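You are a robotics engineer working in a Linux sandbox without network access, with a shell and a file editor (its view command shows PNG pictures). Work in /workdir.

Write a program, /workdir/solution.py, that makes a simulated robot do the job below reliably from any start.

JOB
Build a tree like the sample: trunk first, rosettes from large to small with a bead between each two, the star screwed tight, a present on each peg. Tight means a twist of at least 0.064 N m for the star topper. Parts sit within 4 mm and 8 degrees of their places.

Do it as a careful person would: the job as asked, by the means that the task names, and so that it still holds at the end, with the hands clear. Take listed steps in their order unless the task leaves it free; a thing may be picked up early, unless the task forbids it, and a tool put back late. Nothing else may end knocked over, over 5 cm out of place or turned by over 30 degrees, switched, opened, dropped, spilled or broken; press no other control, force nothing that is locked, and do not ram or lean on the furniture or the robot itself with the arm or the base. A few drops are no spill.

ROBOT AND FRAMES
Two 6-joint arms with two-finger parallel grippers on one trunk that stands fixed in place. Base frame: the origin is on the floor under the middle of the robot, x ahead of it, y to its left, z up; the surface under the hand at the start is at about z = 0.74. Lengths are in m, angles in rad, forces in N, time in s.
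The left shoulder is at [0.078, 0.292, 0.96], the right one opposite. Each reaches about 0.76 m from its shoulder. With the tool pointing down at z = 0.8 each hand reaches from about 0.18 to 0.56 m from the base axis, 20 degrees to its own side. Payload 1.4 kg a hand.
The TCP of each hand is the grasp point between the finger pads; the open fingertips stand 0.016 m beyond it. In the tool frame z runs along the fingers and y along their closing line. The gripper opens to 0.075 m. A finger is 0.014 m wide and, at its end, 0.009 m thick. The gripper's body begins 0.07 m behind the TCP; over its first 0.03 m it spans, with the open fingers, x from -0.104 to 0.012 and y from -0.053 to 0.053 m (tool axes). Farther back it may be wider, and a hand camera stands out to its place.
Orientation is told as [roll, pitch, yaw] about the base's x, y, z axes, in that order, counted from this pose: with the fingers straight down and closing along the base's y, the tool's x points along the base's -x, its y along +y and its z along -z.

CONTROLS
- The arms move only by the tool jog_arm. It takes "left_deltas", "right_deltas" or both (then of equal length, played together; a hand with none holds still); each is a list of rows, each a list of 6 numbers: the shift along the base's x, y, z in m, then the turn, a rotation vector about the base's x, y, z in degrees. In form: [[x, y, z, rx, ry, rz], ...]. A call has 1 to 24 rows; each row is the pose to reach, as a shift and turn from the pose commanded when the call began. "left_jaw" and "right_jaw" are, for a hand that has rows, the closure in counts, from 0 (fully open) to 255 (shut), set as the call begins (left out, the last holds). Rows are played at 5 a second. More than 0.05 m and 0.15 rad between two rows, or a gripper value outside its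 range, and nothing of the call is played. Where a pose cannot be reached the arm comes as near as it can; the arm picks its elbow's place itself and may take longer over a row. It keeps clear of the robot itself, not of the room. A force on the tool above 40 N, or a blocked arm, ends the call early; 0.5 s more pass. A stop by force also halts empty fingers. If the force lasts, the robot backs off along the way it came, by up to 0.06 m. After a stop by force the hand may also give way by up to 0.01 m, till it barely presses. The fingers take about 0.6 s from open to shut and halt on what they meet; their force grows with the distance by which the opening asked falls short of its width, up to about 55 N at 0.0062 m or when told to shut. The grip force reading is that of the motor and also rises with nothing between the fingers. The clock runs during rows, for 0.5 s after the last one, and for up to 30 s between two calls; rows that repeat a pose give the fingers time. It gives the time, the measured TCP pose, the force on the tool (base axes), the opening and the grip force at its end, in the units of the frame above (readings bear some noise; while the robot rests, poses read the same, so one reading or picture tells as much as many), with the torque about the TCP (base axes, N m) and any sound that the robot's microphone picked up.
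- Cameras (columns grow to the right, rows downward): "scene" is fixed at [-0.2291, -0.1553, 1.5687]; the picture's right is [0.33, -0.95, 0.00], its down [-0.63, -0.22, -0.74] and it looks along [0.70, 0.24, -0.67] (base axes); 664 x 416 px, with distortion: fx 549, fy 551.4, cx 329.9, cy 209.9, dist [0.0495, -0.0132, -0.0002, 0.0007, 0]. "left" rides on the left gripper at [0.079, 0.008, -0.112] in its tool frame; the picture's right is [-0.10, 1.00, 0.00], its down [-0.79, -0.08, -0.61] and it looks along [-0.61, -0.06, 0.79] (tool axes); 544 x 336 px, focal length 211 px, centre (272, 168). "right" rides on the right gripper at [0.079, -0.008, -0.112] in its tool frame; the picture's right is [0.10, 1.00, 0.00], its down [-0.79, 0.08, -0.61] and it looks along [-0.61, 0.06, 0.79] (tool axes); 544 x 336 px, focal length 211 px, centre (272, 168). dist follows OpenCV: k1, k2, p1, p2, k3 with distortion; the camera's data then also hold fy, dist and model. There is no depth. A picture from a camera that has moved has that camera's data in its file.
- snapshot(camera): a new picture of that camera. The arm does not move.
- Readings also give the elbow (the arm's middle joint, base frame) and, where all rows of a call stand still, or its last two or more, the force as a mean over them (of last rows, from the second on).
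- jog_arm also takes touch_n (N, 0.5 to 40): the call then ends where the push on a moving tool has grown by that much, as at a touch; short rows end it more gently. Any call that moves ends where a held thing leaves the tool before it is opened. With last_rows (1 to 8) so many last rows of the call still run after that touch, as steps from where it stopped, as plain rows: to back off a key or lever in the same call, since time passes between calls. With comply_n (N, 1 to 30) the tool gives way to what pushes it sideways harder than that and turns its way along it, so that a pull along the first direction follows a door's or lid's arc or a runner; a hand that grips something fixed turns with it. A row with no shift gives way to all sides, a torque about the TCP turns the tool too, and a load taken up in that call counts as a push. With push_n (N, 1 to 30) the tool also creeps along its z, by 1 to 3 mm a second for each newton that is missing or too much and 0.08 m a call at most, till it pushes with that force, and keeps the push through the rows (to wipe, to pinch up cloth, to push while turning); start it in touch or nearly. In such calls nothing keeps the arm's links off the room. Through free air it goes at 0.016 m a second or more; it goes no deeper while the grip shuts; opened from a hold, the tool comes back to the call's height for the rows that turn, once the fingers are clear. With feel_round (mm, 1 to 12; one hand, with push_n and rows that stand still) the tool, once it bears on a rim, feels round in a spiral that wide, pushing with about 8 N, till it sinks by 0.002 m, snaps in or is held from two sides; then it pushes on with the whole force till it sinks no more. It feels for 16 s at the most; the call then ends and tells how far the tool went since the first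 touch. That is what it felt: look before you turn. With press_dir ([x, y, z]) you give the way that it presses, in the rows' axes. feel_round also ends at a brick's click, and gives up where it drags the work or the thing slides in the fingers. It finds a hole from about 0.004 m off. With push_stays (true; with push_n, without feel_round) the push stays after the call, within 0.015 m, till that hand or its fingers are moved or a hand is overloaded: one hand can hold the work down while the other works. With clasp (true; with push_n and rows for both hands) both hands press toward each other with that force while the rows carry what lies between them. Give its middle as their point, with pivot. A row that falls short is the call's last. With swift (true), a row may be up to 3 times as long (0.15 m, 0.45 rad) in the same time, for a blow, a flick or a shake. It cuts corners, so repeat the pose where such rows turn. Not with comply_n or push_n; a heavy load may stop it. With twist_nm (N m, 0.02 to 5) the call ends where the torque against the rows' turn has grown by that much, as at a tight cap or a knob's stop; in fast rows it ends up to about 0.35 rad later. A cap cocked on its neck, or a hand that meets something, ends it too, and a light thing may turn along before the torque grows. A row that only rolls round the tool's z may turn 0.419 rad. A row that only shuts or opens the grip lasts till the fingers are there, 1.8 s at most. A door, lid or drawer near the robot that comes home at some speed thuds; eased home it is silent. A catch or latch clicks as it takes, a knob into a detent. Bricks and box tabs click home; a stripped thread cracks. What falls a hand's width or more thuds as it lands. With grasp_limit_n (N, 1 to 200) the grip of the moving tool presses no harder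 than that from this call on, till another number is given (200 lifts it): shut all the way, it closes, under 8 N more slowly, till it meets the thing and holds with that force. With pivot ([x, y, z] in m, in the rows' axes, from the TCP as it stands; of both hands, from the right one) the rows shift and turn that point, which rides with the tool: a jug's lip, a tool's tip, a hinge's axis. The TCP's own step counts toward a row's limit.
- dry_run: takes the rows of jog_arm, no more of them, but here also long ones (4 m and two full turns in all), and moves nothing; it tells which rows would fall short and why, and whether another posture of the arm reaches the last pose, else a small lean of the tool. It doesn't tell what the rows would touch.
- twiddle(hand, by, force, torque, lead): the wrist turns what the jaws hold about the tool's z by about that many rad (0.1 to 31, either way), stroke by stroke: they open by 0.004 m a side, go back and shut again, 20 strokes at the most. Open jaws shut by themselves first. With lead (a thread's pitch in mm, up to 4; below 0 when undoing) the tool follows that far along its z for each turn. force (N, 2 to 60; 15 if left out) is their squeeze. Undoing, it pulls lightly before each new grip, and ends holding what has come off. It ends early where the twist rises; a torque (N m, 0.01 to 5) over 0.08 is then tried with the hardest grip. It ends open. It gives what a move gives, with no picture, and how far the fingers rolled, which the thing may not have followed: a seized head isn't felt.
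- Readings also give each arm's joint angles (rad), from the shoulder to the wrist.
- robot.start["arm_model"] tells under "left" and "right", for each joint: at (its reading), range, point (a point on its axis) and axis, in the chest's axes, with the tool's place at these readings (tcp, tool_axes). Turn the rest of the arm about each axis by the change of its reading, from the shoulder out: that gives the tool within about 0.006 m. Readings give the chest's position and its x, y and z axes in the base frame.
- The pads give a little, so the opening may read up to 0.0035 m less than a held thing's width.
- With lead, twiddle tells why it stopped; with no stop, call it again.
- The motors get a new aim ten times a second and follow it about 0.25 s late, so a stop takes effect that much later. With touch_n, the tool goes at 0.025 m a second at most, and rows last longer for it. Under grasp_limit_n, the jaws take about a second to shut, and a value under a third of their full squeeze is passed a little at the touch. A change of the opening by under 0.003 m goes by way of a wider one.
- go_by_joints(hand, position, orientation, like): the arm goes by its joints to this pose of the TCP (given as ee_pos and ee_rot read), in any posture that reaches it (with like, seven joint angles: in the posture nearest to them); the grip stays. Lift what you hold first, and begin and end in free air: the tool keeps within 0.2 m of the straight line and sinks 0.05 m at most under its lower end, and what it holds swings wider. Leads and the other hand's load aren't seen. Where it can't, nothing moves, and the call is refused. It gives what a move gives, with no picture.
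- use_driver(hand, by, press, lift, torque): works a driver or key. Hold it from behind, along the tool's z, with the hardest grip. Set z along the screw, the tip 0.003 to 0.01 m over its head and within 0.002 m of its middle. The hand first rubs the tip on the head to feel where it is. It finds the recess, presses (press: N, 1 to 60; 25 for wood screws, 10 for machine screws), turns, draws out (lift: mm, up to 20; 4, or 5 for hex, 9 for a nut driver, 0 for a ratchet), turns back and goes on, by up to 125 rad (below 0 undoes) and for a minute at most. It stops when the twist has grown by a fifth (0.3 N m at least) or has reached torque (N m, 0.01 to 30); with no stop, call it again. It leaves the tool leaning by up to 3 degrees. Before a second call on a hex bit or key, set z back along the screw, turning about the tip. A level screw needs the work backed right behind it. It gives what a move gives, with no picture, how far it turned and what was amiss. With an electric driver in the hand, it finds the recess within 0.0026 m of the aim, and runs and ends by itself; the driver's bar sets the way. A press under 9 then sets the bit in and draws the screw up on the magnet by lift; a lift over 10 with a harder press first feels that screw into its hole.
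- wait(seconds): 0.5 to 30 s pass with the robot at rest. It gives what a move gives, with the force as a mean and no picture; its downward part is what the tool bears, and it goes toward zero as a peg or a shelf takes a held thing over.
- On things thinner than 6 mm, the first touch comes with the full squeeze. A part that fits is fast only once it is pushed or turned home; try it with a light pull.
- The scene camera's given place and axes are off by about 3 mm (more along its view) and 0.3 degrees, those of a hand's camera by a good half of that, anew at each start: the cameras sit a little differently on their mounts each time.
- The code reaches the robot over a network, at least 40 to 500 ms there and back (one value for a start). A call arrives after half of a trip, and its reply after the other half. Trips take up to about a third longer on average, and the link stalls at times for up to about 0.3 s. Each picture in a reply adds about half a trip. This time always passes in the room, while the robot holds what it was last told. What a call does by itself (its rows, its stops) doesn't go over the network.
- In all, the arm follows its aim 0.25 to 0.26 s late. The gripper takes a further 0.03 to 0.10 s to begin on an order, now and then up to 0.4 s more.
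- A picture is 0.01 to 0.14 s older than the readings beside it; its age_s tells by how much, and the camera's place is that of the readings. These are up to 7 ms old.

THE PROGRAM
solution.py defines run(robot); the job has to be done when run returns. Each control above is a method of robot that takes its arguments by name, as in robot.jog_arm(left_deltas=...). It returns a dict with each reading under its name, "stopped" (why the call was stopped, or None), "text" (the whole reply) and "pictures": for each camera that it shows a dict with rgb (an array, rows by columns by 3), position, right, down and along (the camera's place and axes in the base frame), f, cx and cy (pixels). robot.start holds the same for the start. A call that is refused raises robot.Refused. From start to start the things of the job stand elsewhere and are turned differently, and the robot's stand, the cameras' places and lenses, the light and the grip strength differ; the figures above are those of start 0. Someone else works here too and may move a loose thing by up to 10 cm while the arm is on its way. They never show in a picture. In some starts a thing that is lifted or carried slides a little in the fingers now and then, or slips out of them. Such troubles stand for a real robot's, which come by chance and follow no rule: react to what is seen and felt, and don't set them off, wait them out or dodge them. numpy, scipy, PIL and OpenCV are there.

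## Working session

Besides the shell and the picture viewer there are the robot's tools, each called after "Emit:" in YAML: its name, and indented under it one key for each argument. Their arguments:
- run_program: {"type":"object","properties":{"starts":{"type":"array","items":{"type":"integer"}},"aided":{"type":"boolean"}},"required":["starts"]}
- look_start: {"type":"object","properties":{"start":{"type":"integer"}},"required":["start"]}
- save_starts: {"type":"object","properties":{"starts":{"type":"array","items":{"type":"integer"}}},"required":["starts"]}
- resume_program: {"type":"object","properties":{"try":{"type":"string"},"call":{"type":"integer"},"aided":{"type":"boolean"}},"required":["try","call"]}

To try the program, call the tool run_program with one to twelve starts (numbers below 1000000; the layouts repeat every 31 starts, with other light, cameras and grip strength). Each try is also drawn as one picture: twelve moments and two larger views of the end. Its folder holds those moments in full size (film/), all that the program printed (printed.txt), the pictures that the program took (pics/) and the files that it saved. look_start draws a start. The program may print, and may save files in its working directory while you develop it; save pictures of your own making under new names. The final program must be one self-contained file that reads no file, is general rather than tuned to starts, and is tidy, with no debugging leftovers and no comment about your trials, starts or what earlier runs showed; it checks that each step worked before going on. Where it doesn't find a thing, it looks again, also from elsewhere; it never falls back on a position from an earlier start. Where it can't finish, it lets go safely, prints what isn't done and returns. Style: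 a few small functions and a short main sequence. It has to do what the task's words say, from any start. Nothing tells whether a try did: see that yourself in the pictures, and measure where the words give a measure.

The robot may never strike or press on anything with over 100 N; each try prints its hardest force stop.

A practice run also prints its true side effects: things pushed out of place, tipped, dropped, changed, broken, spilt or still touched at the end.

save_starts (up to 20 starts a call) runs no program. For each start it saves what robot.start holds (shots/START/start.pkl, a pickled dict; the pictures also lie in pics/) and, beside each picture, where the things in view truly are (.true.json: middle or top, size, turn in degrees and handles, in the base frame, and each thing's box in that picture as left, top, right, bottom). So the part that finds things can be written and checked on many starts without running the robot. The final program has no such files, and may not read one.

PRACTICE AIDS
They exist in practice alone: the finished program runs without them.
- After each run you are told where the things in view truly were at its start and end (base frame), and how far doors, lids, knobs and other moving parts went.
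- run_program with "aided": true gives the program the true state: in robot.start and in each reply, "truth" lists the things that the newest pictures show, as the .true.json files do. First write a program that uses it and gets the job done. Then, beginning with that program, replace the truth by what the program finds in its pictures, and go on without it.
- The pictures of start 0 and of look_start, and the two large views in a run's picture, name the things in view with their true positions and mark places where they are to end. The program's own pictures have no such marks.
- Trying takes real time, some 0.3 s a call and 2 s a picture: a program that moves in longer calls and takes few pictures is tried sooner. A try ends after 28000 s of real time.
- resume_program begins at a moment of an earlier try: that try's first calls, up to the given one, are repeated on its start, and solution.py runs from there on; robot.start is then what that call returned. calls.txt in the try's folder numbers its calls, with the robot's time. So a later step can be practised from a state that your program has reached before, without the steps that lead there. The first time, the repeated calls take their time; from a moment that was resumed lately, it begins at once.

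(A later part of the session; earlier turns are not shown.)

```bash
cd /workdir; cat src/p4_rig.py
```

```text
class Trouble(Exception):
    """A step did not work; the message says what was seen or felt."""


class Hands:
    """The robot, moved in true poses. It tracks where each arm was told to be."""

    def __init__(self, robot):
        self.robot, self.state = robot, robot.start
        self.calibrations = {name: Calibration(name) for name in (*SIDES, "scene")}
        self.told = {side: self.read(side) for side in SIDES}

    def read(self, side):
        angles = self.state[side + "_ee_rot"]
        return Pose(np.array(self.state[side + "_ee_pos"]), Rotation.from_euler("xyz", angles).as_matrix() @ TOOL_DOWN)

    def pose(self, side):
        return self.calibrations[side].true(self.read(side))

    def aim(self, side):
        return self.calibrations[side].true(self.told[side])

    def opening(self, side):
        return self.state[side + "_gripper_width"]

    def spheres(self, side):
        return self.calibrations[side].spheres(self.pose(side), self.opening(side))

    def snap(self, name):
        data = self.robot.snapshot(camera=name)["pictures"][name]
        hand = (self.read(name), self.opening(name)) if name in SIDES else ()
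        return self.calibrations[name].correct(Picture(name, data, *hand))

    def play(self, side, poses, step=0.04, angle=0.13, opening=None, **options):
        """Moves through the poses; returns why the arm stopped short of the last, if it did."""
        rows = [self.told[side]]
        for pose in poses:
            for row in rows[-1].steps_to(self.calibrations[side].reading(pose), step, angle):
                rows += paced(side, rows[-1], row)
        if opening is not None:
            options[side + "_jaw"] = int(np.clip(round(255 * (1 - opening / FULL_OPENING)), 0, 255))
        for first in range(1, len(rows), 24):
            told, batch = self.told[side], rows[first:first + 24]
            deltas = [np.r_[row.p - told.p, np.degrees(turn_vector(row.R @ told.R.T))].tolist() for row in batch]
            self.state = self.robot.jog_arm(**{side + "_deltas": deltas}, **options)
            stop = self.state["stopped"] or next((key for key in self.state if "out of reach" in key), None)
            self.told[side] = self.read(side) if stop else batch[-1]
            if stop:
                return stop
        return None

    def move(self, side, *poses, **options):
        stop = self.play(side, poses, **options)
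        if stop:
            raise Trouble(f"the {side} arm stopped: {stop}")

    def rest(self, side):
        aim = self.aim(side)
        self.move(side, *[aim] * (3 if self.calibrations[side].room(aim) > 0.015 else 9))

    def trust_reading(self, side, share=1.0):
        """Takes a share of the arm's lag in free air as lasting, so that the next move makes up for it."""
        self.told[side] = self.told[side].toward(self.read(side), share)

    def settle(self, side, goal, tolerance, point=PAD_CORNER):
        """Nudges the arm till a point of the tool lies within (sideways, vertical) limits of its goal."""
        for _ in range(5):
            miss = self.pose(side).world(point) - goal.world(point)
            if np.linalg.norm(miss[:2]) < tolerance[0] and abs(miss[2]) < tolerance[1]:
                break
            self.told[side] = self.told[side].shifted(miss * [0.9, 0.9, 0.7])
            self.move(side, goal)

    def set_fingers(self, side, opening, force=None):
        options = {"grasp_limit_n": force} if force else {}
        self.play(side, [self.aim(side)] * (5 if force else 2), opening=opening, **options)
        return self.opening(side)


class Bench:
    """What is known of the work: the stand, the sample, the loose parts and those in place."""

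    def __init__(self):
        self.stand = self.sample = self.table = None
        self.loose, self.tree, self.presents = [], [], {}

    @property
    def stack_top(self):
        return DECK + sum(part.height for part in self.tree)

    def peg(self, side):
        """The pose of the top of the peg on one arm's side."""
        tops = [self.stand.world(np.array([sign * PEG_OFFSET, 0, DECK + PEG_HEIGHT - ROD_TOP])) for sign in (-1, 1)]
        return Pose.upright(max(tops, key=lambda top: top[1] * OUTWARD[side]))

    def shift_stand(self, stand):
        for part in [*self.tree, *self.presents.values()]:
            part.pose = stand.carrying(part.pose.seen_from(self.stand))
        self.stand = stand

    def whole_tree(self):
        feet = DECK + np.cumsum([0] + [HEIGHTS[kind] for kind, _ in TREE])
        return [Thing(kind, Pose.upright(at_height(self.stand.p, z)), radius) for (kind, radius), z in zip(TREE, feet)]

    def tree_before(self, thing):
        """The tree as it will stand when a part's last turn has come."""
        tree = self.whole_tree()
        return tree[:max((k for k, part in enumerate(TREE) if thing.matches(*part)), default=len(TREE))]

    def columns(self, things):
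        """The robot's body, the room and the given things as upright cylinders (x, y, radius, top)."""
        columns = [(-99.84, 0, 100, 0.875), *((*arm_base(side)[:2], 0.07, 1.04) for side in SIDES)]
        if self.stand:
            deck = [(x, 0, .061) for x in (-.048, 0, .048)] + [(x, y, .025) for x in (-.083, .083) for y in (-.035, .035)]
            columns += [(*self.stand.world(np.array([x, y, 0]))[:2], radius, DECK) for x, y, radius in deck]
            columns += [(*self.stand.p[:2], 0.004, ROD_TOP), (*self.sample[:2], 0.11, 0.8), (*self.sample[:2], 0.06, 1.06)]
            columns += [(0.5, sign * (100 + max(0.52, (sign * self.table[:, 1]).max() + 0.08)), 100, 2) for sign in (-1, 1)]
        for thing in things:
            top = thing.middle[2] + thing.height / 2
            if thing.kind == "rosette":
                columns.append((*thing.middle[:2], thing.radius, top - thing.height + PAPER_TOP))
            columns.append((*thing.middle[:2], RADII[thing.kind], top))
        return np.array(columns)

    def things(self, without=None):
        return [thing for thing in [*self.loose, *self.tree, *self.presents.values()] if thing is not without]

    def may_be_loose(self, sighting):
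        """False for what shows of the sample, of the parts in place, or of other work."""
        foot, ray = sighting.foot, sighting.picture.rays(sighting.pixel)
        hidden = any(np.linalg.norm(cross(part.middle - sighting.picture.pose.p, ray)) < part.height * 0.8
                     for part in [*self.tree, *self.presents.values()])
        return (not hidden and np.linalg.norm((foot - self.sample)[:2]) > 0.135 and foot[0] < self.sample[0]
                and abs(foot[1] - self.stand.p[1]) < 0.58)

    def sightings(self, pictures):
        return sharpened([s for picture in pictures for s in spot_parts(picture) if self.may_be_loose(s)])

    def calibrate(self, calibrations, pictures):
        """Learns the arms' and cameras' errors from the first pictures; False if they don't show the stand."""
        sightings = [s for picture in pictures for s in spot_parts(picture)]
        guess_wrist_offsets(calibrations["left"], sightings, ["scene"])
        guess_wrist_offsets(calibrations["right"], sightings, ["scene", "left"])
        tips = [tip for picture in pictures if picture.name in SIDES for tip in spot_fingertips(picture)]
        adjust(calibrations, pictures, group_sightings(sightings, 0.025), tips, noise=1.5)
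        for noise in (0.8, 0.3):
            self.stand = find_stand(pictures, DECK + 0.01)
            if not self.stand:
                return False
            self.sample = find_sample(pictures, self.stand)
            adjust(calibrations, pictures, group_sightings(self.sightings(pictures), 0.02), tips, noise)
        return True

    def update(self, pictures):
        bare = self.stack_top < SHOULDER_OF_ROD - 0.03
        stand = find_stand(pictures, self.stack_top + 0.005) if bare else stand_from_pegs(pictures, self.stand)
        if stand:
            self.shift_stand(stand)
        self.loose = find_parts(pictures, self.sightings(pictures))
        if self.table is None:
            self.table = np.array([self.stand.p[:2], *(thing.pose.p[:2] for thing in self.loose)])
```

```bash
cd /workdir; cat src/p5_job.py
```

```text
MOST_LEAN, LEAST_GAP = 7, -0.003
TAPS = np.array([(-0.5, 0), (-1.5, 0), (-1, 1.5), (-1, -1.5), (0.7, 0), (-2.5, 0)]) / 1000


@dataclass
class Grasp:
    side: str
    thing: Thing
    yaw: float
    tilt: float
    width: float
    gap: float = -1.0
    merit: float = -1.0

    @property
    def opening(self):
        return min(self.width + (0.045 if self.thing.kind == "star" else 0.022), FULL_OPENING)

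    def pose(self, foot=None):
        foot = self.thing.pose.p if foot is None else foot
        corner = foot + UP * GRIP_HEIGHTS[self.thing.kind] + GRIP_DEPTH * heading(self.yaw)
        return Pose.aimed(corner, self.yaw, self.tilt, PAD_CORNER)

    def hover(self):
        rise = self.thing.height - GRIP_HEIGHTS[self.thing.kind] + 0.014
        return self.pose().shifted(UP * rise - 0.015 * heading(self.yaw))


@dataclass
class Hold:
    """A part in a hand; `grip` is its pose in the tool's axes."""
    side: str
    thing: Thing
    grip: Pose
    width: float
    lean: float = 0.0

    @property
    def tilt(self):
        return np.degrees(np.arctan2(-self.grip.R[0, 2], -self.grip.R[2, 2]))

    @property
    def shape(self):
        return SHAPES["star's foot" if self.thing.kind == "star" else self.thing.kind]

    def tool_for(self, foot, yaw, tilt=None):
        """The tool's pose that puts the part's foot there; with a tilt, the part has turned upright between the pads."""
        if tilt is None:
            return Pose.aimed(foot, yaw, self.tilt + self.lean, self.grip.p)
        pads = UP * (GRIP_HEIGHTS[self.thing.kind] + 0.005)
        return Pose.aimed(foot + pads, yaw, tilt, self.grip.world(pads))

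    def spheres(self):
        thing, rim = self.thing, self.thing.radius - 0.01
        if thing.kind == "rosette":
            spheres = [(*(rim * heading(angle) + UP * 0.008), 0.011) for angle in range(0, 360, 20)]
        else:
            spheres = [(0, 0, z, thing.radius) for z in (thing.radius * 0.8, thing.height - thing.radius * 0.8)]
        return np.array([(*self.grip.world(np.array(sphere[:3])), sphere[3]) for sphere in spheres])


class Job:
    def __init__(self, robot):
        self.hands, self.bench = Hands(robot), Bench()
        self.arms, self.hold, self.screwing = self.hands.calibrations, None, None

    def holds(self, side):
        return self.hold is not None and self.hold.side == side

    # Getting about

    def space(self, side, opening=None, things=None, alone=False):
        columns = self.bench.columns(self.bench.things() if things is None else things)
        load = self.hold.spheres() if self.holds(side) else None
        return Space(self.arms[side], columns, self.hands.opening(side) if opening is None else opening, load,
                     None if alone else self.hands.spheres(OTHER[side]))

    def go(self, side, goal, opening=None):
        way = self.space(side, opening).route(self.hands.pose(side), goal)
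        if way is None and not self.holds(OTHER[side]):
            self.park(OTHER[side], detour=False)
            way = self.space(side, opening).route(self.hands.pose(side), goal)
        if way is None:
            raise Trouble(f"the {side} arm has no free way")
        self.hands.move(side, *[pose for via in way[:-1] for pose in (via, via)], goal, opening=opening)
        self.hands.rest(side)
        self.hands.trust_reading(side, 0.6)

    def park(self, side, detour=True):
        goal = Pose.aimed(np.array([0.33, 0.38 * OUTWARD[side], 1.02]), 15 * OUTWARD[side], 30)
        if detour:
            self.go(side, goal)
        else:
            self.hands.move(side, *self.space(side).route(self.hands.pose(side), goal) or [])

    def make_room(self, side, *poses, margin=0.03):
        """Parks the other arm if it is near any of these poses."""
        if any(self.space(side).gap(pose) < min(margin, self.space(side, alone=True).gap(pose)) for pose in poses):
            self.park(OTHER[side])

    def survey(self, shift=0.0):
        """Looks over the table from three poses of each hand and through the scene camera."""
        pictures = []
        for x, y, z, yaw, tilt in ((.27, .15, 1.04, -5, 8), (.34, .17, 1.06, -15, 33), (.32, .36, 1.05, 5, 22)):
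            for side in SIDES:
                goal = Pose.aimed(np.array([x, (y + shift) * OUTWARD[side], z]), yaw * OUTWARD[side], tilt)
                self.go(side, goal, None if self.holds(side) else FULL_OPENING)
                pictures.append(self.hands.snap(side))
        pictures.append(self.hands.snap("scene"))
        if not self.bench.stand and not self.bench.calibrate(self.hands.calibrations, pictures):
            raise Trouble("the stand is not to be seen")
        self.bench.update(pictures)

    # Taking and leaving parts

    def tilt_at_rod(self, side, kind):
        """The least tilt with which a hand brings a part over the rod."""
        corner = self.bench.stand.p + UP * (GRIP_HEIGHTS[kind] + HOVER + 0.01)
        return next((tilt for tilt in range(20, 90)
                     if self.arms[side].room(Pose.aimed(corner, radial(side, corner), tilt, PAD_CORNER)) > 0.014), 90)

    def grasps(self, thing, side, things, to_rod):
        """Ways for one hand to take a part among these things, each with its merit."""
        outward = radial(side, thing.pose.p)
        headings = [(outward + off, 2 * RADII[thing.kind], abs(off) * 2e-5) for off in sorted(range(-90, 91, 10), key=abs)]
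        if thing.kind == "star":
            plate = bearing(thing.pose.R[:, 0])
            headings = [(plate + quarter + off, 0.048 if quarter % 180 else 0.010,
                         abs(off) * 1e-4 + (0.005 if quarter % 180 else 0))
                        for quarter in range(0, 360, 90) for off in (-16, -8, 0, 8, 16)]
        columns = self.bench.columns([other for other in things if other is not thing])
        needed = self.tilt_at_rod(side, thing.kind) if to_rod else 0
        for tilt in (47, 44, 50, 40, 53, 35, 56, 30, 59, 25):
            lean = max(needed - tilt, 0)
            for yaw, width, cost in headings if lean <= MOST_LEAN else []:
                grasp = Grasp(side, thing, yaw, tilt, width)
                space = Space(self.arms[side], columns, grasp.opening)
                grasp.gap = min(space.gap(grasp.pose()), space.gap(grasp.hover()))
                ease = np.interp(self.arms[side].room(grasp.pose()), (0, 0.015, 0.03, 0.08), (-0.015, -0.005, -0.002, 0))
                grasp.merit = min(grasp.gap, 0.012) + ease - cost - abs(tilt - 46) * 1e-4 - 0.001 * lean
                yield grasp

    def best_grasp(self, candidates, sides=SIDES, things=None, to_rod=False):
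        things = self.bench.things() if things is None else things
        grasps = (grasp for thing in candidates for side in sides for grasp in self.grasps(thing, side, things, to_rod))
        return max(grasps, key=lambda grasp: grasp.merit, default=None)

    def in_reach(self, thing, things, sides=SIDES, gap=0.004):
        return any(grasp.gap > gap for side in sides for grasp in self.grasps(thing, side, things, thing.kind != "present"))

    def look_poses(self, grasp):
        """A pose from which the hand's camera looks down on the part, and the hover pose."""
        hover, foot, space = grasp.hover(), grasp.thing.pose.p, self.space(grasp.side, grasp.opening)
        highs = [hover.turned(hover.R[:, 1] * np.radians(angle), foot).shifted(UP * up - heading(grasp.yaw) * back)
                 for angle, up, back in itertools.product((22, 14, 7, 0), (.02, .04, .06), (.01, .03, .05, -.01))]
        return max(highs, key=lambda high: min(space.gap(high), 0.01, space.arm.room(high) / 2)), hover

    def close_look(self, grasp):
        """The part's pose as the hand's camera finds it on the way to its hover pose, or None."""
        side, thing, pictures = grasp.side, grasp.thing, []
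        for pose in self.look_poses(grasp):
            self.go(side, pose, grasp.opening)
            pictures.append(self.hands.snap(side))
        pose = thing.pose
        if thing.kind == "star":
            pose = star_pose(pictures, pose.p, radius=0.02) or pose
        for radius in 0.025, 0.004:
            fits = [locate(picture, SHAPES[thing.kind], pose, radius) for picture in pictures]
            pose = Pose(triangulate(pictures, [fit.pose.p for fit in fits], TABLE), pose.R)
        return pose if min(fit.support for fit in fits) > 0.5 and abs(pose.p[2] - TABLE) < 0.009 else None

    def pick(self, candidates, sides=SIDES, to_rod=False):
        for _ in range(3):
            grasp = self.best_grasp(candidates, sides, to_rod=to_rod)
            if grasp is None or grasp.gap < LEAST_GAP:
                raise Trouble("the part is not to be seen" if grasp is None else "no hand can get at the part")
            side, thing, planned = grasp.side, grasp.thing, grasp.thing.pose
            self.make_room(side, grasp.hover(), grasp.pose())
            seen = self.close_look(grasp)
            if seen is None:
                raise Trouble(f"the {thing.kind} is not where it was")
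            thing.pose = Pose(at_height(seen.p, TABLE), seen.R)
            turned = abs(wrap(bearing(seen.R[:, 0]) - bearing(planned.R[:, 0]), 180))
            if np.linalg.norm(seen.p - planned.p) < 0.01 and turned < 12:
                return self.take(grasp, seen)
            candidates = [thing]
        raise Trouble("the part does not stay put")

    def take(self, grasp, seen):
        side, thing, goal = grasp.side, grasp.thing, grasp.pose(seen.p)
        above = goal.shifted(UP * 0.006)
        self.hands.move(side, goal.shifted(UP * 0.018), above, step=0.012)
        self.hands.trust_reading(side, 0.7)
        self.hands.move(side, goal, step=0.003)
        self.hands.settle(side, goal, (0.002, 0.0012))
        width = self.hands.set_fingers(side, 0, GRIP_FORCE)
        tool = self.hands.pose(side)
        if not -0.006 < width - grasp.width < 0.004:
            self.hands.set_fingers(side, grasp.opening)
            self.hands.move(side, grasp.hover())
            raise Trouble(f"the fingers closed to {width * 1000:.0f} mm on the {thing.kind}")
        plate = tool.yaw + (90 if grasp.width > 0.04 else 0)
        foot = tool.local(seen.p) * [1, 0, 1]
        self.hold = Hold(side, thing, Pose(foot, Pose.upright(seen.p, plate).seen_from(tool).R), width)
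        self.bench.loose.remove(thing)
        self.hands.move(side, goal.shifted(UP * 0.015), grasp.hover(), step=0.015)

    def let_go(self):
        """Opens the fingers and draws the hand back from the part."""
        side, thing, width = self.hold.side, self.hold.thing, self.hold.width
        self.hold = None
        self.hands.set_fingers(side, min(width + (0.04 if thing.kind == "star" else 0.014), FULL_OPENING))
        here = self.hands.aim(side)
        self.hands.move(side, here.shifted(UP * 0.012 - heading(here.yaw) * (RADII[thing.kind] + 0.025)), step=0.015)

    def free_spot(self, thing, side, takers, tilt):
        """A heading and place to stand a part with one hand, where `taker` can get it with the tree built."""
        others = [other for other in self.bench.loose if other is not thing]
        later = [*others, *self.bench.whole_tree()]
        columns = self.bench.columns(later)
        hull = cv2.convexHull(self.bench.table.astype(np.float32))
        spots = [np.array([x, y, TABLE]) for x in np.arange(0.3, 0.7, 0.02) for y in np.arange(-0.5, 0.5, 0.02)
                 if cv2.pointPolygonTest(hull, (x, y), True) > 0]
        room = gaps_to_columns(np.c_[spots, np.full(len(spots), thing.radius)], columns)
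        needed = [self.best_grasp([other], to_rod=other.kind != "present") for other in others]
        needed = [(grasp, grasp.pose()) for grasp in needed if grasp]
        lanes = [self.arms[grasp.side].spheres(pose, grasp.opening) for grasp, pose in needed]
        for k in np.argsort(-room)[:np.sum(room > 0.015)]:
            trial = Thing(thing.kind, Pose.upright(spots[k]), thing.radius)
            if lanes and gaps_to_columns(np.vstack(lanes), np.array([[*spots[k][:2], thing.radius, TABLE + thing.height]])).min() < 0.008:
                continue
            for yaw in radial(side, spots[k]) + np.array([0, -20, 20, -40, 40]):
                leave = Grasp(side, trial, yaw, tilt, 2 * RADII[thing.kind])
                space = Space(self.arms[side], self.bench.columns([*others, *self.bench.tree]), leave.opening)
                if min(space.gap(leave.pose()), space.gap(leave.pose().shifted(-0.04 * heading(yaw)))) > min(0.008, space.gap(leave.hover()) - 0.02) > 0 \
                        and self.in_reach(trial, later, takers, 0.008):
                    return spots[k], yaw
        raise Trouble("there is no free place on the table")

    def set_down(self, takers=SIDES):
        hold = self.hold
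        hold.lean = 0.0
        spot, yaw = self.free_spot(hold.thing, hold.side, takers, hold.tilt)
        goal = hold.tool_for(spot, yaw)
        self.make_room(hold.side, goal, goal.shifted(UP * 0.04))
        self.go(hold.side, goal.shifted(UP * 0.04))
        self.hands.move(hold.side, goal.shifted(-UP * 0.002), step=0.008)
        hold.thing.pose = Pose.upright(spot, bearing(self.hands.pose(hold.side).carrying(hold.grip).R[:, 0]))
        self.bench.loose.append(hold.thing)
        self.let_go()

    # Fitting parts onto the rod and the pegs

    def watch(self, side, point, worker, elevations):
        """Brings one hand's camera to where it sees a point from beside the hand that works there."""
        space = self.space(side, FULL_OPENING)
        space.other_arm = np.vstack([self.arms[OTHER[side]].spheres(worker, self.hold.width),
                                     np.c_[worker.world(self.hold.spheres()[:, :3]), self.hold.spheres()[:, 3]]])
        views = []
        for off, distance, elevation in itertools.product(range(-40, 41, 10), (.25, .28, .31), elevations):
            yaw = radial(side, point) + off
            camera = point + distance * (UP * np.tan(np.radians(elevation)) - heading(yaw))
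            pose = Pose.aimed(camera, yaw, 60 - elevation, CAMERA)
            sight = np.c_[np.linspace(camera, point, 30)[10:-3], np.zeros(17)]
            views.append((min(space.gap(pose), 0.025) + min(gaps_to_columns(sight, space.columns).min(), 0.012)
                          + 0.02 * abs(np.sin(np.radians(yaw - worker.yaw))) - 0.02 * distance - abs(off) * 3e-5, pose))
        pose = max(views, key=lambda view: view[0])[1]
        if np.linalg.norm(pose.p - self.hands.pose(side).p) > 0.012 or self.hands.opening(side) < 0.07:
            self.go(side, pose, FULL_OPENING)

    def offset_from(self, pin, shape):
        """The held part's foot as seen from the top of a pin, by both hands' cameras."""
        hold = self.hold
        part = self.hands.pose(hold.side).carrying(hold.grip)
        rows, gaps = [], []
        for side in (hold.side, OTHER[hold.side]):
            picture = self.hands.snap(side)
            foot = locate(picture, hold.shape, part, 0.012, 0.008, "dark")
            top = locate(picture, shape, pin, 0.012, 0.004, "green", lean=0.015)
            if min(foot.support, top.support) < 0.4:
                raise Trouble(f"the {side} camera does not show the {hold.thing.kind} over its pin")
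            rows.append(unit(cross(top.pose.p - picture.pose.p, UP)))
            gaps.append(rows[-1] @ (foot.pose.p - top.pose.p))
        rise = unit(cross(rows[-1], pin.p - picture.pose.p))
        return np.linalg.solve([*rows, rise], [*gaps, rise @ (foot.pose.p - top.pose.p)])

    def foot(self):
        return self.hands.pose(self.hold.side).world(self.hold.grip.p)

    def line_up(self, pin, shape, yaw):
        """Brings the held part just over a pin; returns the pin's top as the carrying arm reckons it."""
        hold = self.hold
        for _ in range(3):
            offset = self.offset_from(pin, shape)
            top = self.foot() - offset
            if np.linalg.norm(offset[:2]) < 0.003:
                break
            self.hands.move(hold.side, hold.tool_for(top + UP * HOVER, yaw), step=0.005)
            self.hands.trust_reading(hold.side, 0.6)
        goal = hold.tool_for(top + UP * 0.004, yaw)
        self.hands.move(hold.side, goal, step=0.004)
        self.hands.settle(hold.side, goal, (0.0007, 0.003), hold.grip.p)
        return top

    def sink(self, top, yaw, depth):
        """Lowers the part onto a pin, lifting it and trying a little aside where it catches; True once it is that deep."""
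        hold, way = self.hold, []
        for ahead, aside in TAPS:
            spot, level = top + ahead * heading(yaw) + aside * heading(yaw + 90), self.foot()[2]
            way = [at_height(spot, level + 0.004)] * 2 if way else []
            while True:
                way.append(at_height(spot, level - 0.008))
                self.hands.move(hold.side, *(hold.tool_for(point, yaw) for point in way), step=0.003)
                if self.foot()[2] < top[2] - depth:
                    return True
                if self.foot()[2] > level - 0.002:
                    break
                way, level = [], self.foot()[2]
        return False

    def enter(self, pin, shape, yaw, depth):
        """Lines the held part up and sinks it onto a pin, looking anew where it won't go; returns the pin's top."""
        for _ in range(3):
            top = self.line_up(pin, shape, yaw)
            if self.sink(top, yaw, depth):
                return top
            self.hands.move(self.hold.side, self.hold.tool_for(top + UP * HOVER, yaw), step=0.004)
            self.hands.trust_reading(self.hold.side, 0.6)
        raise Trouble(f"the {self.hold.thing.kind} does not go onto its pin")

    def onto_rod(self, depth):
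        """Carries the held part to the rod and sinks it that deep; returns the rod's tip and the hand's heading."""
        hold, tip = self.hold, self.bench.stand.p
        yaw = radial(hold.side, tip)
        hold.lean = np.clip(self.tilt_at_rod(hold.side, hold.thing.kind) - hold.tilt, 0, MOST_LEAN + 2)
        over = hold.tool_for(tip + UP * HOVER, yaw)
        self.make_room(hold.side, over)
        self.go(hold.side, over.shifted(UP * 0.012))
        self.hands.move(hold.side, over, step=0.006)
        self.watch(OTHER[hold.side], tip + UP * 0.01, over, [4])
        return self.enter(self.bench.stand, bare_rod(self.bench.stack_top), yaw, depth), yaw

    def thread(self):
        """Slips the held part onto the rod and guides it down onto the stack."""
        hold, seat = self.hold, self.bench.stack_top
        tip, yaw = self.onto_rod(min(0.02, ROD_TOP - seat - 0.008))
        tilts = (hold.tilt + hold.lean, max(hold.tilt + hold.lean, 59 if ROD_TOP - seat > 0.085 else 0))
        space = self.space(hold.side, hold.width + 0.014, alone=True)
        space.load, start = None, self.foot()[2]
        way = [hold.tool_for(at_height(tip, z), yaw, np.interp(start - z, (0, 0.05), tilts))
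               for z in np.arange(seat + 0.003 + tip[2] - ROD_TOP, start, 0.008)[::-1]]
        way = way[:7] + list(itertools.takewhile(lambda pose: space.gap(pose) > 0.001, way[7:]))
        self.make_room(hold.side, *way, margin=0.005)
        self.hands.play(hold.side, way)
        self.let_go()
        self.check_seat(hold, Pose.upright(at_height(tip, seat + tip[2] - ROD_TOP)))
        hold.thing.pose = Pose.upright(at_height(self.bench.stand.p, seat))
        self.bench.tree.append(hold.thing)

    def check_seat(self, hold, seat):
        self.hands.rest(hold.side)
        fit = locate(self.hands.snap(hold.side), SHAPES[hold.thing.kind], seat, 0.012)
        if fit.support < 0.35 or np.linalg.norm(fit.pose.p - seat.p) > 0.007:
            print(f"the {hold.thing.kind} does not sit in its place", fit.support, fit.pose.p - seat.p)

    def peg_heading(self, side, peg):
        """The heading from which the hand has most room at a peg."""
        hold, space = self.hold, self.space(side, self.hold.width + 0.014, alone=True)
        space.load, seat, outward = None, at_height(peg.p, DECK), radial(side, peg.p)
        return max(outward + np.arange(-90, 91, 5), key=lambda yaw: -abs(yaw - outward) * 5e-5 + min(
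            0.012, *(space.gap(hold.tool_for(seat + shift, yaw)) for shift in (0, UP * 0.025, UP * 0.012 - heading(yaw) * 0.04))))

    def fit_on_peg(self):
        """Sets the held present onto the peg on its arm's side."""
        hold, peg = self.hold, self.bench.peg(self.hold.side)
        yaw = self.peg_heading(hold.side, peg)
        over = hold.tool_for(peg.p + UP * HOVER + 0.004 * unit(at_height(peg.p - self.bench.stand.p, 0)), yaw)
        self.make_room(hold.side, over)
        self.go(hold.side, over.shifted(UP * 0.02))
        self.hands.move(hold.side, over, step=0.006)
        self.watch(OTHER[hold.side], peg.p + UP * 0.005, over, [15, 22, 30])
        top = self.enter(peg, SHAPES["peg"], yaw, 0.006)
        seat = at_height(self.foot(), top[2] - PEG_HEIGHT)
        self.hands.move(hold.side, hold.tool_for(seat - UP * 0.004, yaw), step=0.003)
        self.let_go()
        self.check_seat(hold, Pose.upright(seat))
        hold.thing.pose = Pose.upright(at_height(peg.p, DECK))
        self.bench.presents[hold.side] = hold.thing

    # The star

    def swing(self, side, axis, degrees, **options):
        """Turns the hand about an upright axis."""
        start = self.hands.aim(side)
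        turns = np.linspace(0, np.radians(degrees), int(abs(degrees) / 6) + 2)[1:]
        way = itertools.takewhile(lambda pose: self.arms[side].room(pose) > 0.012, (start.turned(UP * angle, axis) for angle in turns))
        return self.hands.play(side, way, **options)

    def start_star(self):
        """Sets the held star onto the thread and gives it its first turn."""
        hold = self.hold
        self.onto_rod(0.003)
        axis, yaw = self.foot(), self.hands.aim(hold.side).yaw
        self.hands.move(hold.side, hold.tool_for(axis - UP * 0.003, yaw))
        self.park(OTHER[hold.side])
        self.swing(hold.side, axis, -45)
        hold.thing.pose = Pose.upright(at_height(self.bench.stand.p, ROD_TOP - 0.005),
                                       bearing(self.hands.pose(hold.side).carrying(hold.grip).R[:, 0]))
        self.bench.tree.append(hold.thing)
        self.hold, self.screwing = None, (hold.side, axis)
        self.hands.set_fingers(hold.side, FULL_OPENING)

    def stroke(self, side, star, axis):
        """Takes the star anew and gives it a quarter turn; True if the twist stopped it."""
        plate, middle = bearing(star.pose.R[:, 0]), radial(side, axis)
        yaw = middle + 10 + wrap(plate - middle - 10, 90)
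        centre = at_height(axis, axis[2] + 0.049)
        tilt = next((tilt for tilt in (70, 80) if self.arms[side].room(Pose.aimed(centre, middle + 55, tilt)) > 0.02), 88)
        here, goal = self.hands.aim(side), Pose.aimed(centre, yaw, tilt)
        clear = [Pose.aimed(centre + UP * 0.03 - 0.03 * heading(angle), angle, tilt) for angle in np.linspace(here.yaw, yaw, 4)]
        self.hands.move(side, *clear, clear[-1], goal.shifted(UP * 0.008), goal, angle=0.145)
        self.hands.settle(side, goal, (0.0015, 0.002), np.zeros(3))
        width = self.hands.set_fingers(side, 0, GRIP_FORCE)
        if width < 0.005:
            self.hands.set_fingers(side, FULL_OPENING)
            raise Trouble("the fingers did not meet the star")
        stop = self.swing(side, axis, middle - 45 - yaw, twist_nm=0.12)
        star.pose = Pose.upright(star.pose.p, self.hands.pose(side).yaw + (90 if width > 0.03 else 0))
        self.hands.set_fingers(side, FULL_OPENING)
        return stop is not None and "torque" in stop

    def screw_star(self):
        """Turns the star down till two strokes in a row end on the twist."""
        if len(self.bench.tree) < len(TREE):
            self.fetch("star", to_rod=True)
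            self.start_star()
        (side, axis), star, stops = self.screwing, self.bench.tree[-1], 0
        for turned in range(40):
            stops = stops + 1 if self.stroke(side, star, axis - UP * min(turned * 0.00025, 0.006)) else 0
            if stops == 2:
                here = self.hands.aim(side)
                self.hands.move(side, here.shifted(UP * 0.03 - 0.04 * heading(here.yaw)), step=0.015)
                self.park(side)
                return self.survey()
        raise Trouble("the star turns without getting tight")

    # The steps of the job

    def parts(self, kind, radius=None):
        return [thing for thing in self.bench.loose if thing.matches(kind, radius)]

    def fetch(self, kind, radius=None, sides=SIDES, to_rod=False):
        if not self.hold:
            self.pick(self.parts(kind, radius), sides, to_rod)

    def gets_hidden(self, thing):
        """True for a part that can be had now, but not once the tree has grown."""
        if self.in_reach(thing, self.bench.tree_before(thing)):
            return False
        now, later = (self.best_grasp([thing], things=things).gap for things in (None, self.bench.tree_before(thing)))
        return now > max(later + 0.001, LEAST_GAP) and later < 0.004

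    def bring_forward(self):
        for _ in range(3):
            hidden = list(filter(self.gets_hidden, self.bench.loose))
            if not hidden:
                return
            self.pick(hidden)
            self.set_down()

    def stack(self, kind, radius):
        if self.hold and not self.hold.thing.matches(kind, radius):
            self.set_down()
        if not self.hold:
            self.bring_forward()
        self.fetch(kind, radius, to_rod=True)
        self.thread()

    def give_present(self):
        """Puts a present on a free peg, passing it across the table if only the other hand can get it."""
        sides = [side for side in SIDES if side not in self.bench.presents]
        presents = sorted(self.parts("present"), key=lambda thing: -thing.pose.p[1])
        if not self.hold:
            pairs = zip(presents, sides) if len(presents) == len(sides) else itertools.product(presents, sides)
            grasp = max((self.best_grasp([thing], [side]) for thing, side in pairs), key=lambda g: g.merit, default=None)
            self.pick(*(([grasp.thing], [grasp.side]) if grasp and grasp.gap > 0.003 else (presents, SIDES)))
        if self.hold.side not in sides:
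            present = self.hold.thing
            self.set_down(sides)
            self.pick([present], sides)
        self.fit_on_peg()

    def recover(self, count):
        """Gets back to a known state after the `count`-th trouble of a step."""
        if self.hold and self.hands.opening(self.hold.side) < self.hold.width - 0.005:
            self.hold = None
        self.survey(0.03 * (count % 3))
        if self.hold and count % 2 == 0:
            self.set_down()

    def attempt(self, step):
        for count in range(6):
            try:
                if count:
                    self.recover(count)
                step()
                return True
            except Trouble as trouble:
                print(f"Trouble: {trouble}.")
        return False

    def withdraw(self):
        if self.hold:
            self.set_down()
        for side in SIDES:
            self.park(side)


def run(robot):
    job = Job(robot)
    steps = [("finding the work", job.survey),
             *((f"the {kind} ({radius * 2000:.0f} mm)", functools.partial(job.stack, kind, radius)) for kind, radius in TREE[:-1]),
             ("the star", job.screw_star), ("the first present", job.give_present), ("the second present", job.give_present)]
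    while steps and job.attempt(steps[0][1]):
        del steps[0]
    job.attempt(job.withdraw)
    print("Not done: " + ", ".join(name for name, _ in steps) if steps else "The tree is built.")
```

```bash
cd /workdir; cat dev/debug.py dev/sum.sh dev/mk.sh; cat dev/sim.py; cat dev/an.py dev/tr.py; ls runs | tail -20; df -h /workdir | tail -1
```

```text
# ---------------- development only ----------------
import pickle, time, traceback
np.set_printoptions(precision=1, suppress=True, linewidth=200)
_LOG = open("log.txt", "w"); _PICS = []; _FITS = []; _J = []
def _log(*a):
    t = _J[0].hands.state["time"] if _J else 0
    print("%6.1f" % t, *a, file=_LOG); _LOG.flush()
def print_both(*a):
    _log("PRINT", *a); __import__("builtins").print(*a)
_print = print
def print(*a, **k):
    if k: return _print(*a, **k)
    _log("PRINT", *a); _print(*a)
def _wrap(owner, name, after=None, before=None):
    f = getattr(owner, name) if not isinstance(owner, dict) else owner[name]
    def g(*a, **k):
        if before: before(*a, **k)
        r = f(*a, **k)
        if after: after(r, *a, **k)
        return r
    if isinstance(owner, dict): owner[name] = g
    else: setattr(owner, name, g)
def _mm(v): return (np.asarray(v) * 1e3).round(1).tolist()
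_wrap(Job, "__init__", lambda r, s, *a: _J.append(s))
class _Spy:
    def __init__(s, robot): s.r = robot; s.start = robot.start; s.n = 0; s.Refused = robot.Refused; s.truth = None
    def __getattr__(s, name):
        def call(**k):
            r = getattr(s.r, name)(**k); s.n += 1
            if name == "snapshot": s.last = r; s.truth = r.get("truth")
            if r.get("stopped") or r.get("heard") or any("reach" in x for x in r): _log("CALL", s.n, name, "stopped:", r.get("stopped"), "heard:", r.get("heard"), [x for x in r if "reach" in x])
            return r
        return call
def _snapped(p, s, name):
    p.n = len(_PICS)
    _PICS.append(dict(name=name, data=s.robot.last["pictures"][name], pose=(p.pose.p, p.pose.R), truth=s.robot.truth, call=s.robot.n,
                      state={a: b for a, b in s.state.items() if a not in ("pictures", "truth", "text")}))
_wrap(Hands, "snap", _snapped)
def _located(fit, picture, shape, pose, *a, **k):
    if hasattr(picture, "n"):
        _FITS.append(dict(n=picture.n, shape=(shape.colours, shape.pieces, shape.shown), start=(pose.p, pose.R), fit=(fit.pose.p, fit.pose.R), support=fit.support))
        _log("   locate #%d" % picture.n, picture.name, shape.colours[-1], "sup %.2f" % fit.support, _mm(fit.pose.p - pose.p))
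_wrap(globals(), "locate", _located)
def _lag(s, side): return _mm(s.read(side).p - s.told[side].p)
_wrap(Hands, "play", lambda r, s, side, poses, **k: _log("      play", s.robot.n, side[0], "at", _mm(s.pose(side).world(PAD_CORNER)), "yt %.0f %.0f" % (s.pose(side).yaw, s.pose(side).tilt), "lag", _lag(s, side), "w %.1f" % (s.opening(side) * 1e3), "F", s.state[side + "_wrist_force"], "Tz", s.state[side + "_wrist_torque"][2], r or ""))
_wrap(Job, "take", lambda r, s, g, seen: _log("took; width %.1f" % (s.hold.width * 1e3), "foot-corner", _mm(g.pose().R @ (s.hold.grip.p - PAD_CORNER))),
      lambda s, g, seen: _log("TAKE", g.thing.kind, "r%.0f" % (g.thing.radius * 1e3), g.side, "yaw%+.0f tilt %d gap %.0f" % (wrap(g.yaw - radial(g.side, seen.p)), g.tilt, g.gap * 1e3), _mm(seen.p), "call", s.hands.robot.n))
_wrap(Job, "offset_from", lambda r, s, *a, **k: _log("offset", _mm(r), "top-pin", _mm(s.foot() - r - a[0].p)))
_Z = []
def _sunk(r, s, top, *a, **k):
    _log("sink", s.hold.thing.kind, r, "lean %.0f" % s.hold.lean, "z:", " ".join("%.0f" % ((z - top[2]) * 1e3) for z in _Z))
_wrap(Job, "sink", _sunk, lambda *a, **k: _Z.clear())
_wrap(Hands, "move", lambda *a, **k: _Z.append(_J[0].foot()[2]) if _J[0].hold else None)
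_wrap(Job, "set_down", lambda r, s, *a: _log("SET DOWN at", _mm(s.bench.loose[-1].pose.p)))
_wrap(Job, "check_seat", lambda r, s, hold, *a: _log("seat", hold.thing.kind, r, "sup %.2f" % _FITS[-1]["support"], _mm(_FITS[-1]["fit"][0] - _FITS[-1]["start"][0])))
_wrap(Job, "survey", lambda r, s, *a, **k: _log("SURVEY", _mm(s.bench.stand.p), "yaw %.1f" % bearing(s.bench.stand.R[:, 0]), [(t.kind[:2], round(t.radius * 1e3), *np.round(t.pose.p[:2] * 1e3).astype(int).tolist()) for t in s.bench.loose]))
_wrap(Job, "stroke", lambda r, s, side, star, axis: _log("stroke", r, "plate %.0f" % bearing(star.pose.R[:, 0]), "w %.0f" % (_W[0] * 1e3), "Tz", _W[1], [(t["name"][:4], t["centre"], t["yaw"], t["tilt"]) for t in s.hands.state.get("truth", []) if t["name"] in ("star topper", "tree stand")]))
_W = [0, 0]
def _swung(r, s, side, *a, **k): _W[:] = s.hands.opening(side), s.hands.state[side + "_wrist_torque"][2]
_wrap(Job, "swing", _swung)
_run = run
def run(robot):
    try:
        _run(_Spy(robot))
    except Exception:
        _log(traceback.format_exc()); _print(traceback.format_exc()[-600:])
    finally:
        cal = {n: c.values for n, c in _J[0].hands.calibrations.items()}
        pickle.dump((_PICS, _FITS, cal), open("debug.pkl", "wb"))
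#!/bin/bash
# sum.sh RUN : compact summary of all starts of a run
cd /workdir
for d in runs/$1_start*; do echo "== $d"
grep "sink" $d/log.txt | awk '{n=NF-7; printf "%s%s%d%s ", substr($3,1,2), ($4=="True"?"":"!"), n, ($6>0?"L"$6:"")}'; echo
grep " seat" $d/log.txt | awk '{ if ($6<0.6) printf "seat %s %s %s%s%s | ", substr($3,1,2),$6,$7,$8,$9}'
grep -c "stroke" $d/log.txt | tr '\n' ' '; grep "stroke" $d/log.txt | tail -3 | awk '{printf "%s w%s Tz%s | ", $3,$7,$9}'; echo
grep "CALL" $d/log.txt | grep -v "torque grew" | sed 's/jog_arm stopped://; s/; the commanded.*one//; s/None heard//' | cut -c1-140 | head -6; done
#!/bin/bash
# dev/mk.sh [extra files]: builds solution.py with the debug wrapper; "dev/mk.sh final" builds the clean one
cd /workdir
if [ "$1" = final ]; then cat src/p*.py > solution.py; else cat src/p*.py "$@" dev/debug.py > solution.py; fi
python -m py_compile solution.py && wc -l solution.py
"offline kinematic run of the job on saved layouts (no pictures): checks planning and clearances"
import sys; sys.path.insert(0,'/workdir/dev')
from lib import *
from l2 import layout
import time
G=load(); globals().update(G); M=sys.modules['sol']
class Fake:
    Refused=RuntimeError
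    def __init__(s,start): s.start={k:v for k,v in start.items() if k!='pictures'}; s.st=dict(s.start); s.t=0; s.job=None; s.worst={}; s.info={}; s.calls=0
    def jog_arm(s,**k):
        side='left' if 'left_deltas' in k else 'right'; rows=k[side+'_deltas']; J=s.job; told=J.hands.told[side]
        s.t+=len(rows)*.2+.8; s.calls+=1; s.st=dict(s.st,stopped=None)
        if side+'_jaw' in k:
            w=.075*(1-k[side+'_jaw']/255); s.st[side+'_gripper_width']=max(w,s.width) if w==0 else w
        f=sys._getframe(2); names=[]
        while f: names.append(f.f_code.co_name); f=f.f_back
        name=[n for n in names if n not in('move','play','settle','rest','set_fingers','swing')][0]
        for r in rows:
            P=Pose(told.p+r[:3],turn(np.radians(r[3:]))@told.R)
            near=[t for t in J.bench.things() if not(np.linalg.norm(t.middle-P.p)<.045 and name in('take','let_go','set_down')) and not(t.kind=='star' and name in('stroke','start_star','screw_star'))]
            sp=J.space(side,things=near)
            if name not in('go','park'): sp.load=None
            if name in('thread','sink','let_go','check_seat','stroke','start_star','line_up','enter','screw_star'): sp.columns=sp.columns[sp.columns[:,2]!=.004]
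            g=sp.gap(P)
            if g<s.worst.get(name,(1,))[0]: s.worst[name]=(g,len(J.bench.tree)); s.info[name]=(side,P.p.round(3).tolist(),round(P.yaw),round(P.tilt),names[3:6],'alone %.3f'%J.space(side,alone=True).gap(P))
        s.st[side+'_ee_pos']=P.p.tolist(); s.st[side+'_ee_rot']=Rotation.from_matrix(P.R@TOOL_DOWN.T).as_euler('xyz').tolist()
        if 'twist_nm' in k:
            s.strokes=getattr(s,'strokes',0)+1
            if s.strokes>4: s.st['stopped']='the torque grew'
        return s.st
def simulate(n,verbose=False):
    T=layout(n); R=Fake(pickle.load(open(f'/workdir/shots/{n}/start.pkl','rb'))); notes=[]
    class J(Job):
        def __init__(s,r): super().__init__(r); R.job=s; s.hands.snap=lambda name:None; s.bench.update=lambda p:None; s.bench.calibrate=s.cal
        def cal(s,*a):
            st=[t for t in T if t['name']=='tree stand'][0]; B=s.bench; B.stand=Pose.upright(at_height(st['centre'],ROD_TOP),st['yaw'])
            sm=[t for t in T if t['name']=='sample tree']; B.sample=np.array(sm[0]['centre']) if sm else B.stand.p+[.33,0,0]
            B.loose=[Thing(K[t['name']],Pose.upright(at_height(t['centre'],TABLE),t['yaw']),t['size'][0]/2) for t in T if t['name'] in K]
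            B.table=np.array([B.stand.p[:2],*(t.pose.p[:2] for t in B.loose)]); return True
        def close_look(s,g,*a):
            for P in s.look_poses(g): s.go(g.side,P,g.opening)
            return g.thing.pose
        def take(s,g,seen):
            R.width=g.width
            if g.gap<.004 or verbose or posture(g.side,g.hover())[2]<.01: notes.append('%s:%s%+.0f/%d g%.0f r%.0f'%(g.thing.kind[:4],g.side[0],wrap(g.yaw-radial(g.side,seen.p)),g.tilt,g.gap*1e3,posture(g.side,g.hover())[2]*1e3))
            return super().take(g,seen)
        def offset_from(s,pin,*a): return s.foot()-pin.p
        def check_seat(s,*a): pass
        def set_down(s,*a):
            t=s.hold.thing; p=t.pose.p; super().set_down(*a); notes.append('MOVE@%d %s %s->%s'%(len(s.bench.tree),t.kind,p[:2].round(2),t.pose.p[:2].round(2)))
    M.Job=J; out=[]; M.print=lambda *a:out.append(' '.join(map(str,a))[:70]); t0=time.time()
    try: M.run(R)
    except Exception:
        import traceback; out.append(traceback.format_exc()[-700:])
    print(n,'%.0fs cpu %.0f'%(R.t,time.time()-t0),[o for o in dict.fromkeys(out) if 'built' not in o],notes,{k:'%.0f@%d'%(v[0]*1e3,v[1])+str(R.info[k]) for k,v in R.worst.items() if v[0]<-.001},flush=True)
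if __name__=='__main__':
    ns=[int(a) for a in sys.argv[1:]] or range(31)
    from multiprocessing import Pool
    with Pool(2) as p: p.map(simulate,ns,1)
"usage: an.py RUN n1 n2 ... : crops of the fits in these pictures"
import sys; sys.path.insert(0,'/workdir/dev')
from lib import *; setup(globals())
def load_run(run):
    P,F,cal=pickle.load(open(f'/workdir/runs/{run}/debug.pkl','rb'))[:3]
    return P,F,cal
def pic(P,n):
    d=P[n]; p=Picture(d['name'],d['data']); p.pose=Pose(*d['pose']); return p
def show(run,ns,sc=3,h=45,nc=5):
    P,F,cal=load_run(run); ims=[]
    for n in ns:
        p=pic(P,n); fs=[f for f in F if f['n']==n]
        if fs: ims.append(crop(p,[(Shape(*f['shape']),Pose(*f['fit'])) for f in fs],sc,h,f"#{n} "+' '.join('%.2f'%f['support'] for f in fs)))
        else: ims.append(cv2.resize(P[n]['data']['rgb'][::-1,::-1,::-1] if p.name!='scene' else P[n]['data']['rgb'][...,::-1],(2*h*sc,2*h*sc*336//544)))
    tile(ims,min(nc,len(ims)))
if __name__=='__main__':
    show(sys.argv[1],[int(a) for a in sys.argv[2:]])
"usage: tr.py RUN n1 n2 ... : full pictures with the truth drawn in"
import sys; sys.path.insert(0,'/workdir/dev')
from an import *
def tpose(t):
    k=K[t['name']]; return k,Pose.upright(np.array(t['centre'])-UP*HEIGHTS[k]/2,t['yaw'])
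def full(P,n,sc=1.4,draw=True):
    p=pic(P,n); im=cv2.resize(P[n]['data']['rgb'][...,::-1],None,fx=sc,fy=sc,interpolation=cv2.INTER_CUBIC)
    for t in (P[n]['truth'] or []) if draw else []:
        if t['name'] in K:
            k,q=tpose(t)
            for u in p.project(q.world(outline(p,SHAPES[k],q,3)[0])): cv2.circle(im,tuple(np.round((u+.5)*sc-.5).astype(int).tolist()),1,(255,255,0),-1)
    if p.name!='scene': im=im[::-1,::-1].copy()
    cv2.putText(im,'#%d %s'%(n,p.name),(3,15),0,.5,(255,0,255)); return im
if __name__=='__main__':
    P,F,cal=load_run(sys.argv[1]); ns=[int(a) for a in sys.argv[2:]]
    tile([full(P,n,1.4 if len(ns)<3 else 1.) for n in ns],2 if len(ns)<5 else 3)
011_start8
012_start0
012_start3
012_start8
013_start0
013_start8
014_start0
014_start1
014_start2
014_start3
014_start4
014_start7
015_start0
016_start0
017_start0
017_start1
017_start13
017_start18
017_start6
017_start9
/dev/vda        252G  3.0G   79G   4% /
```

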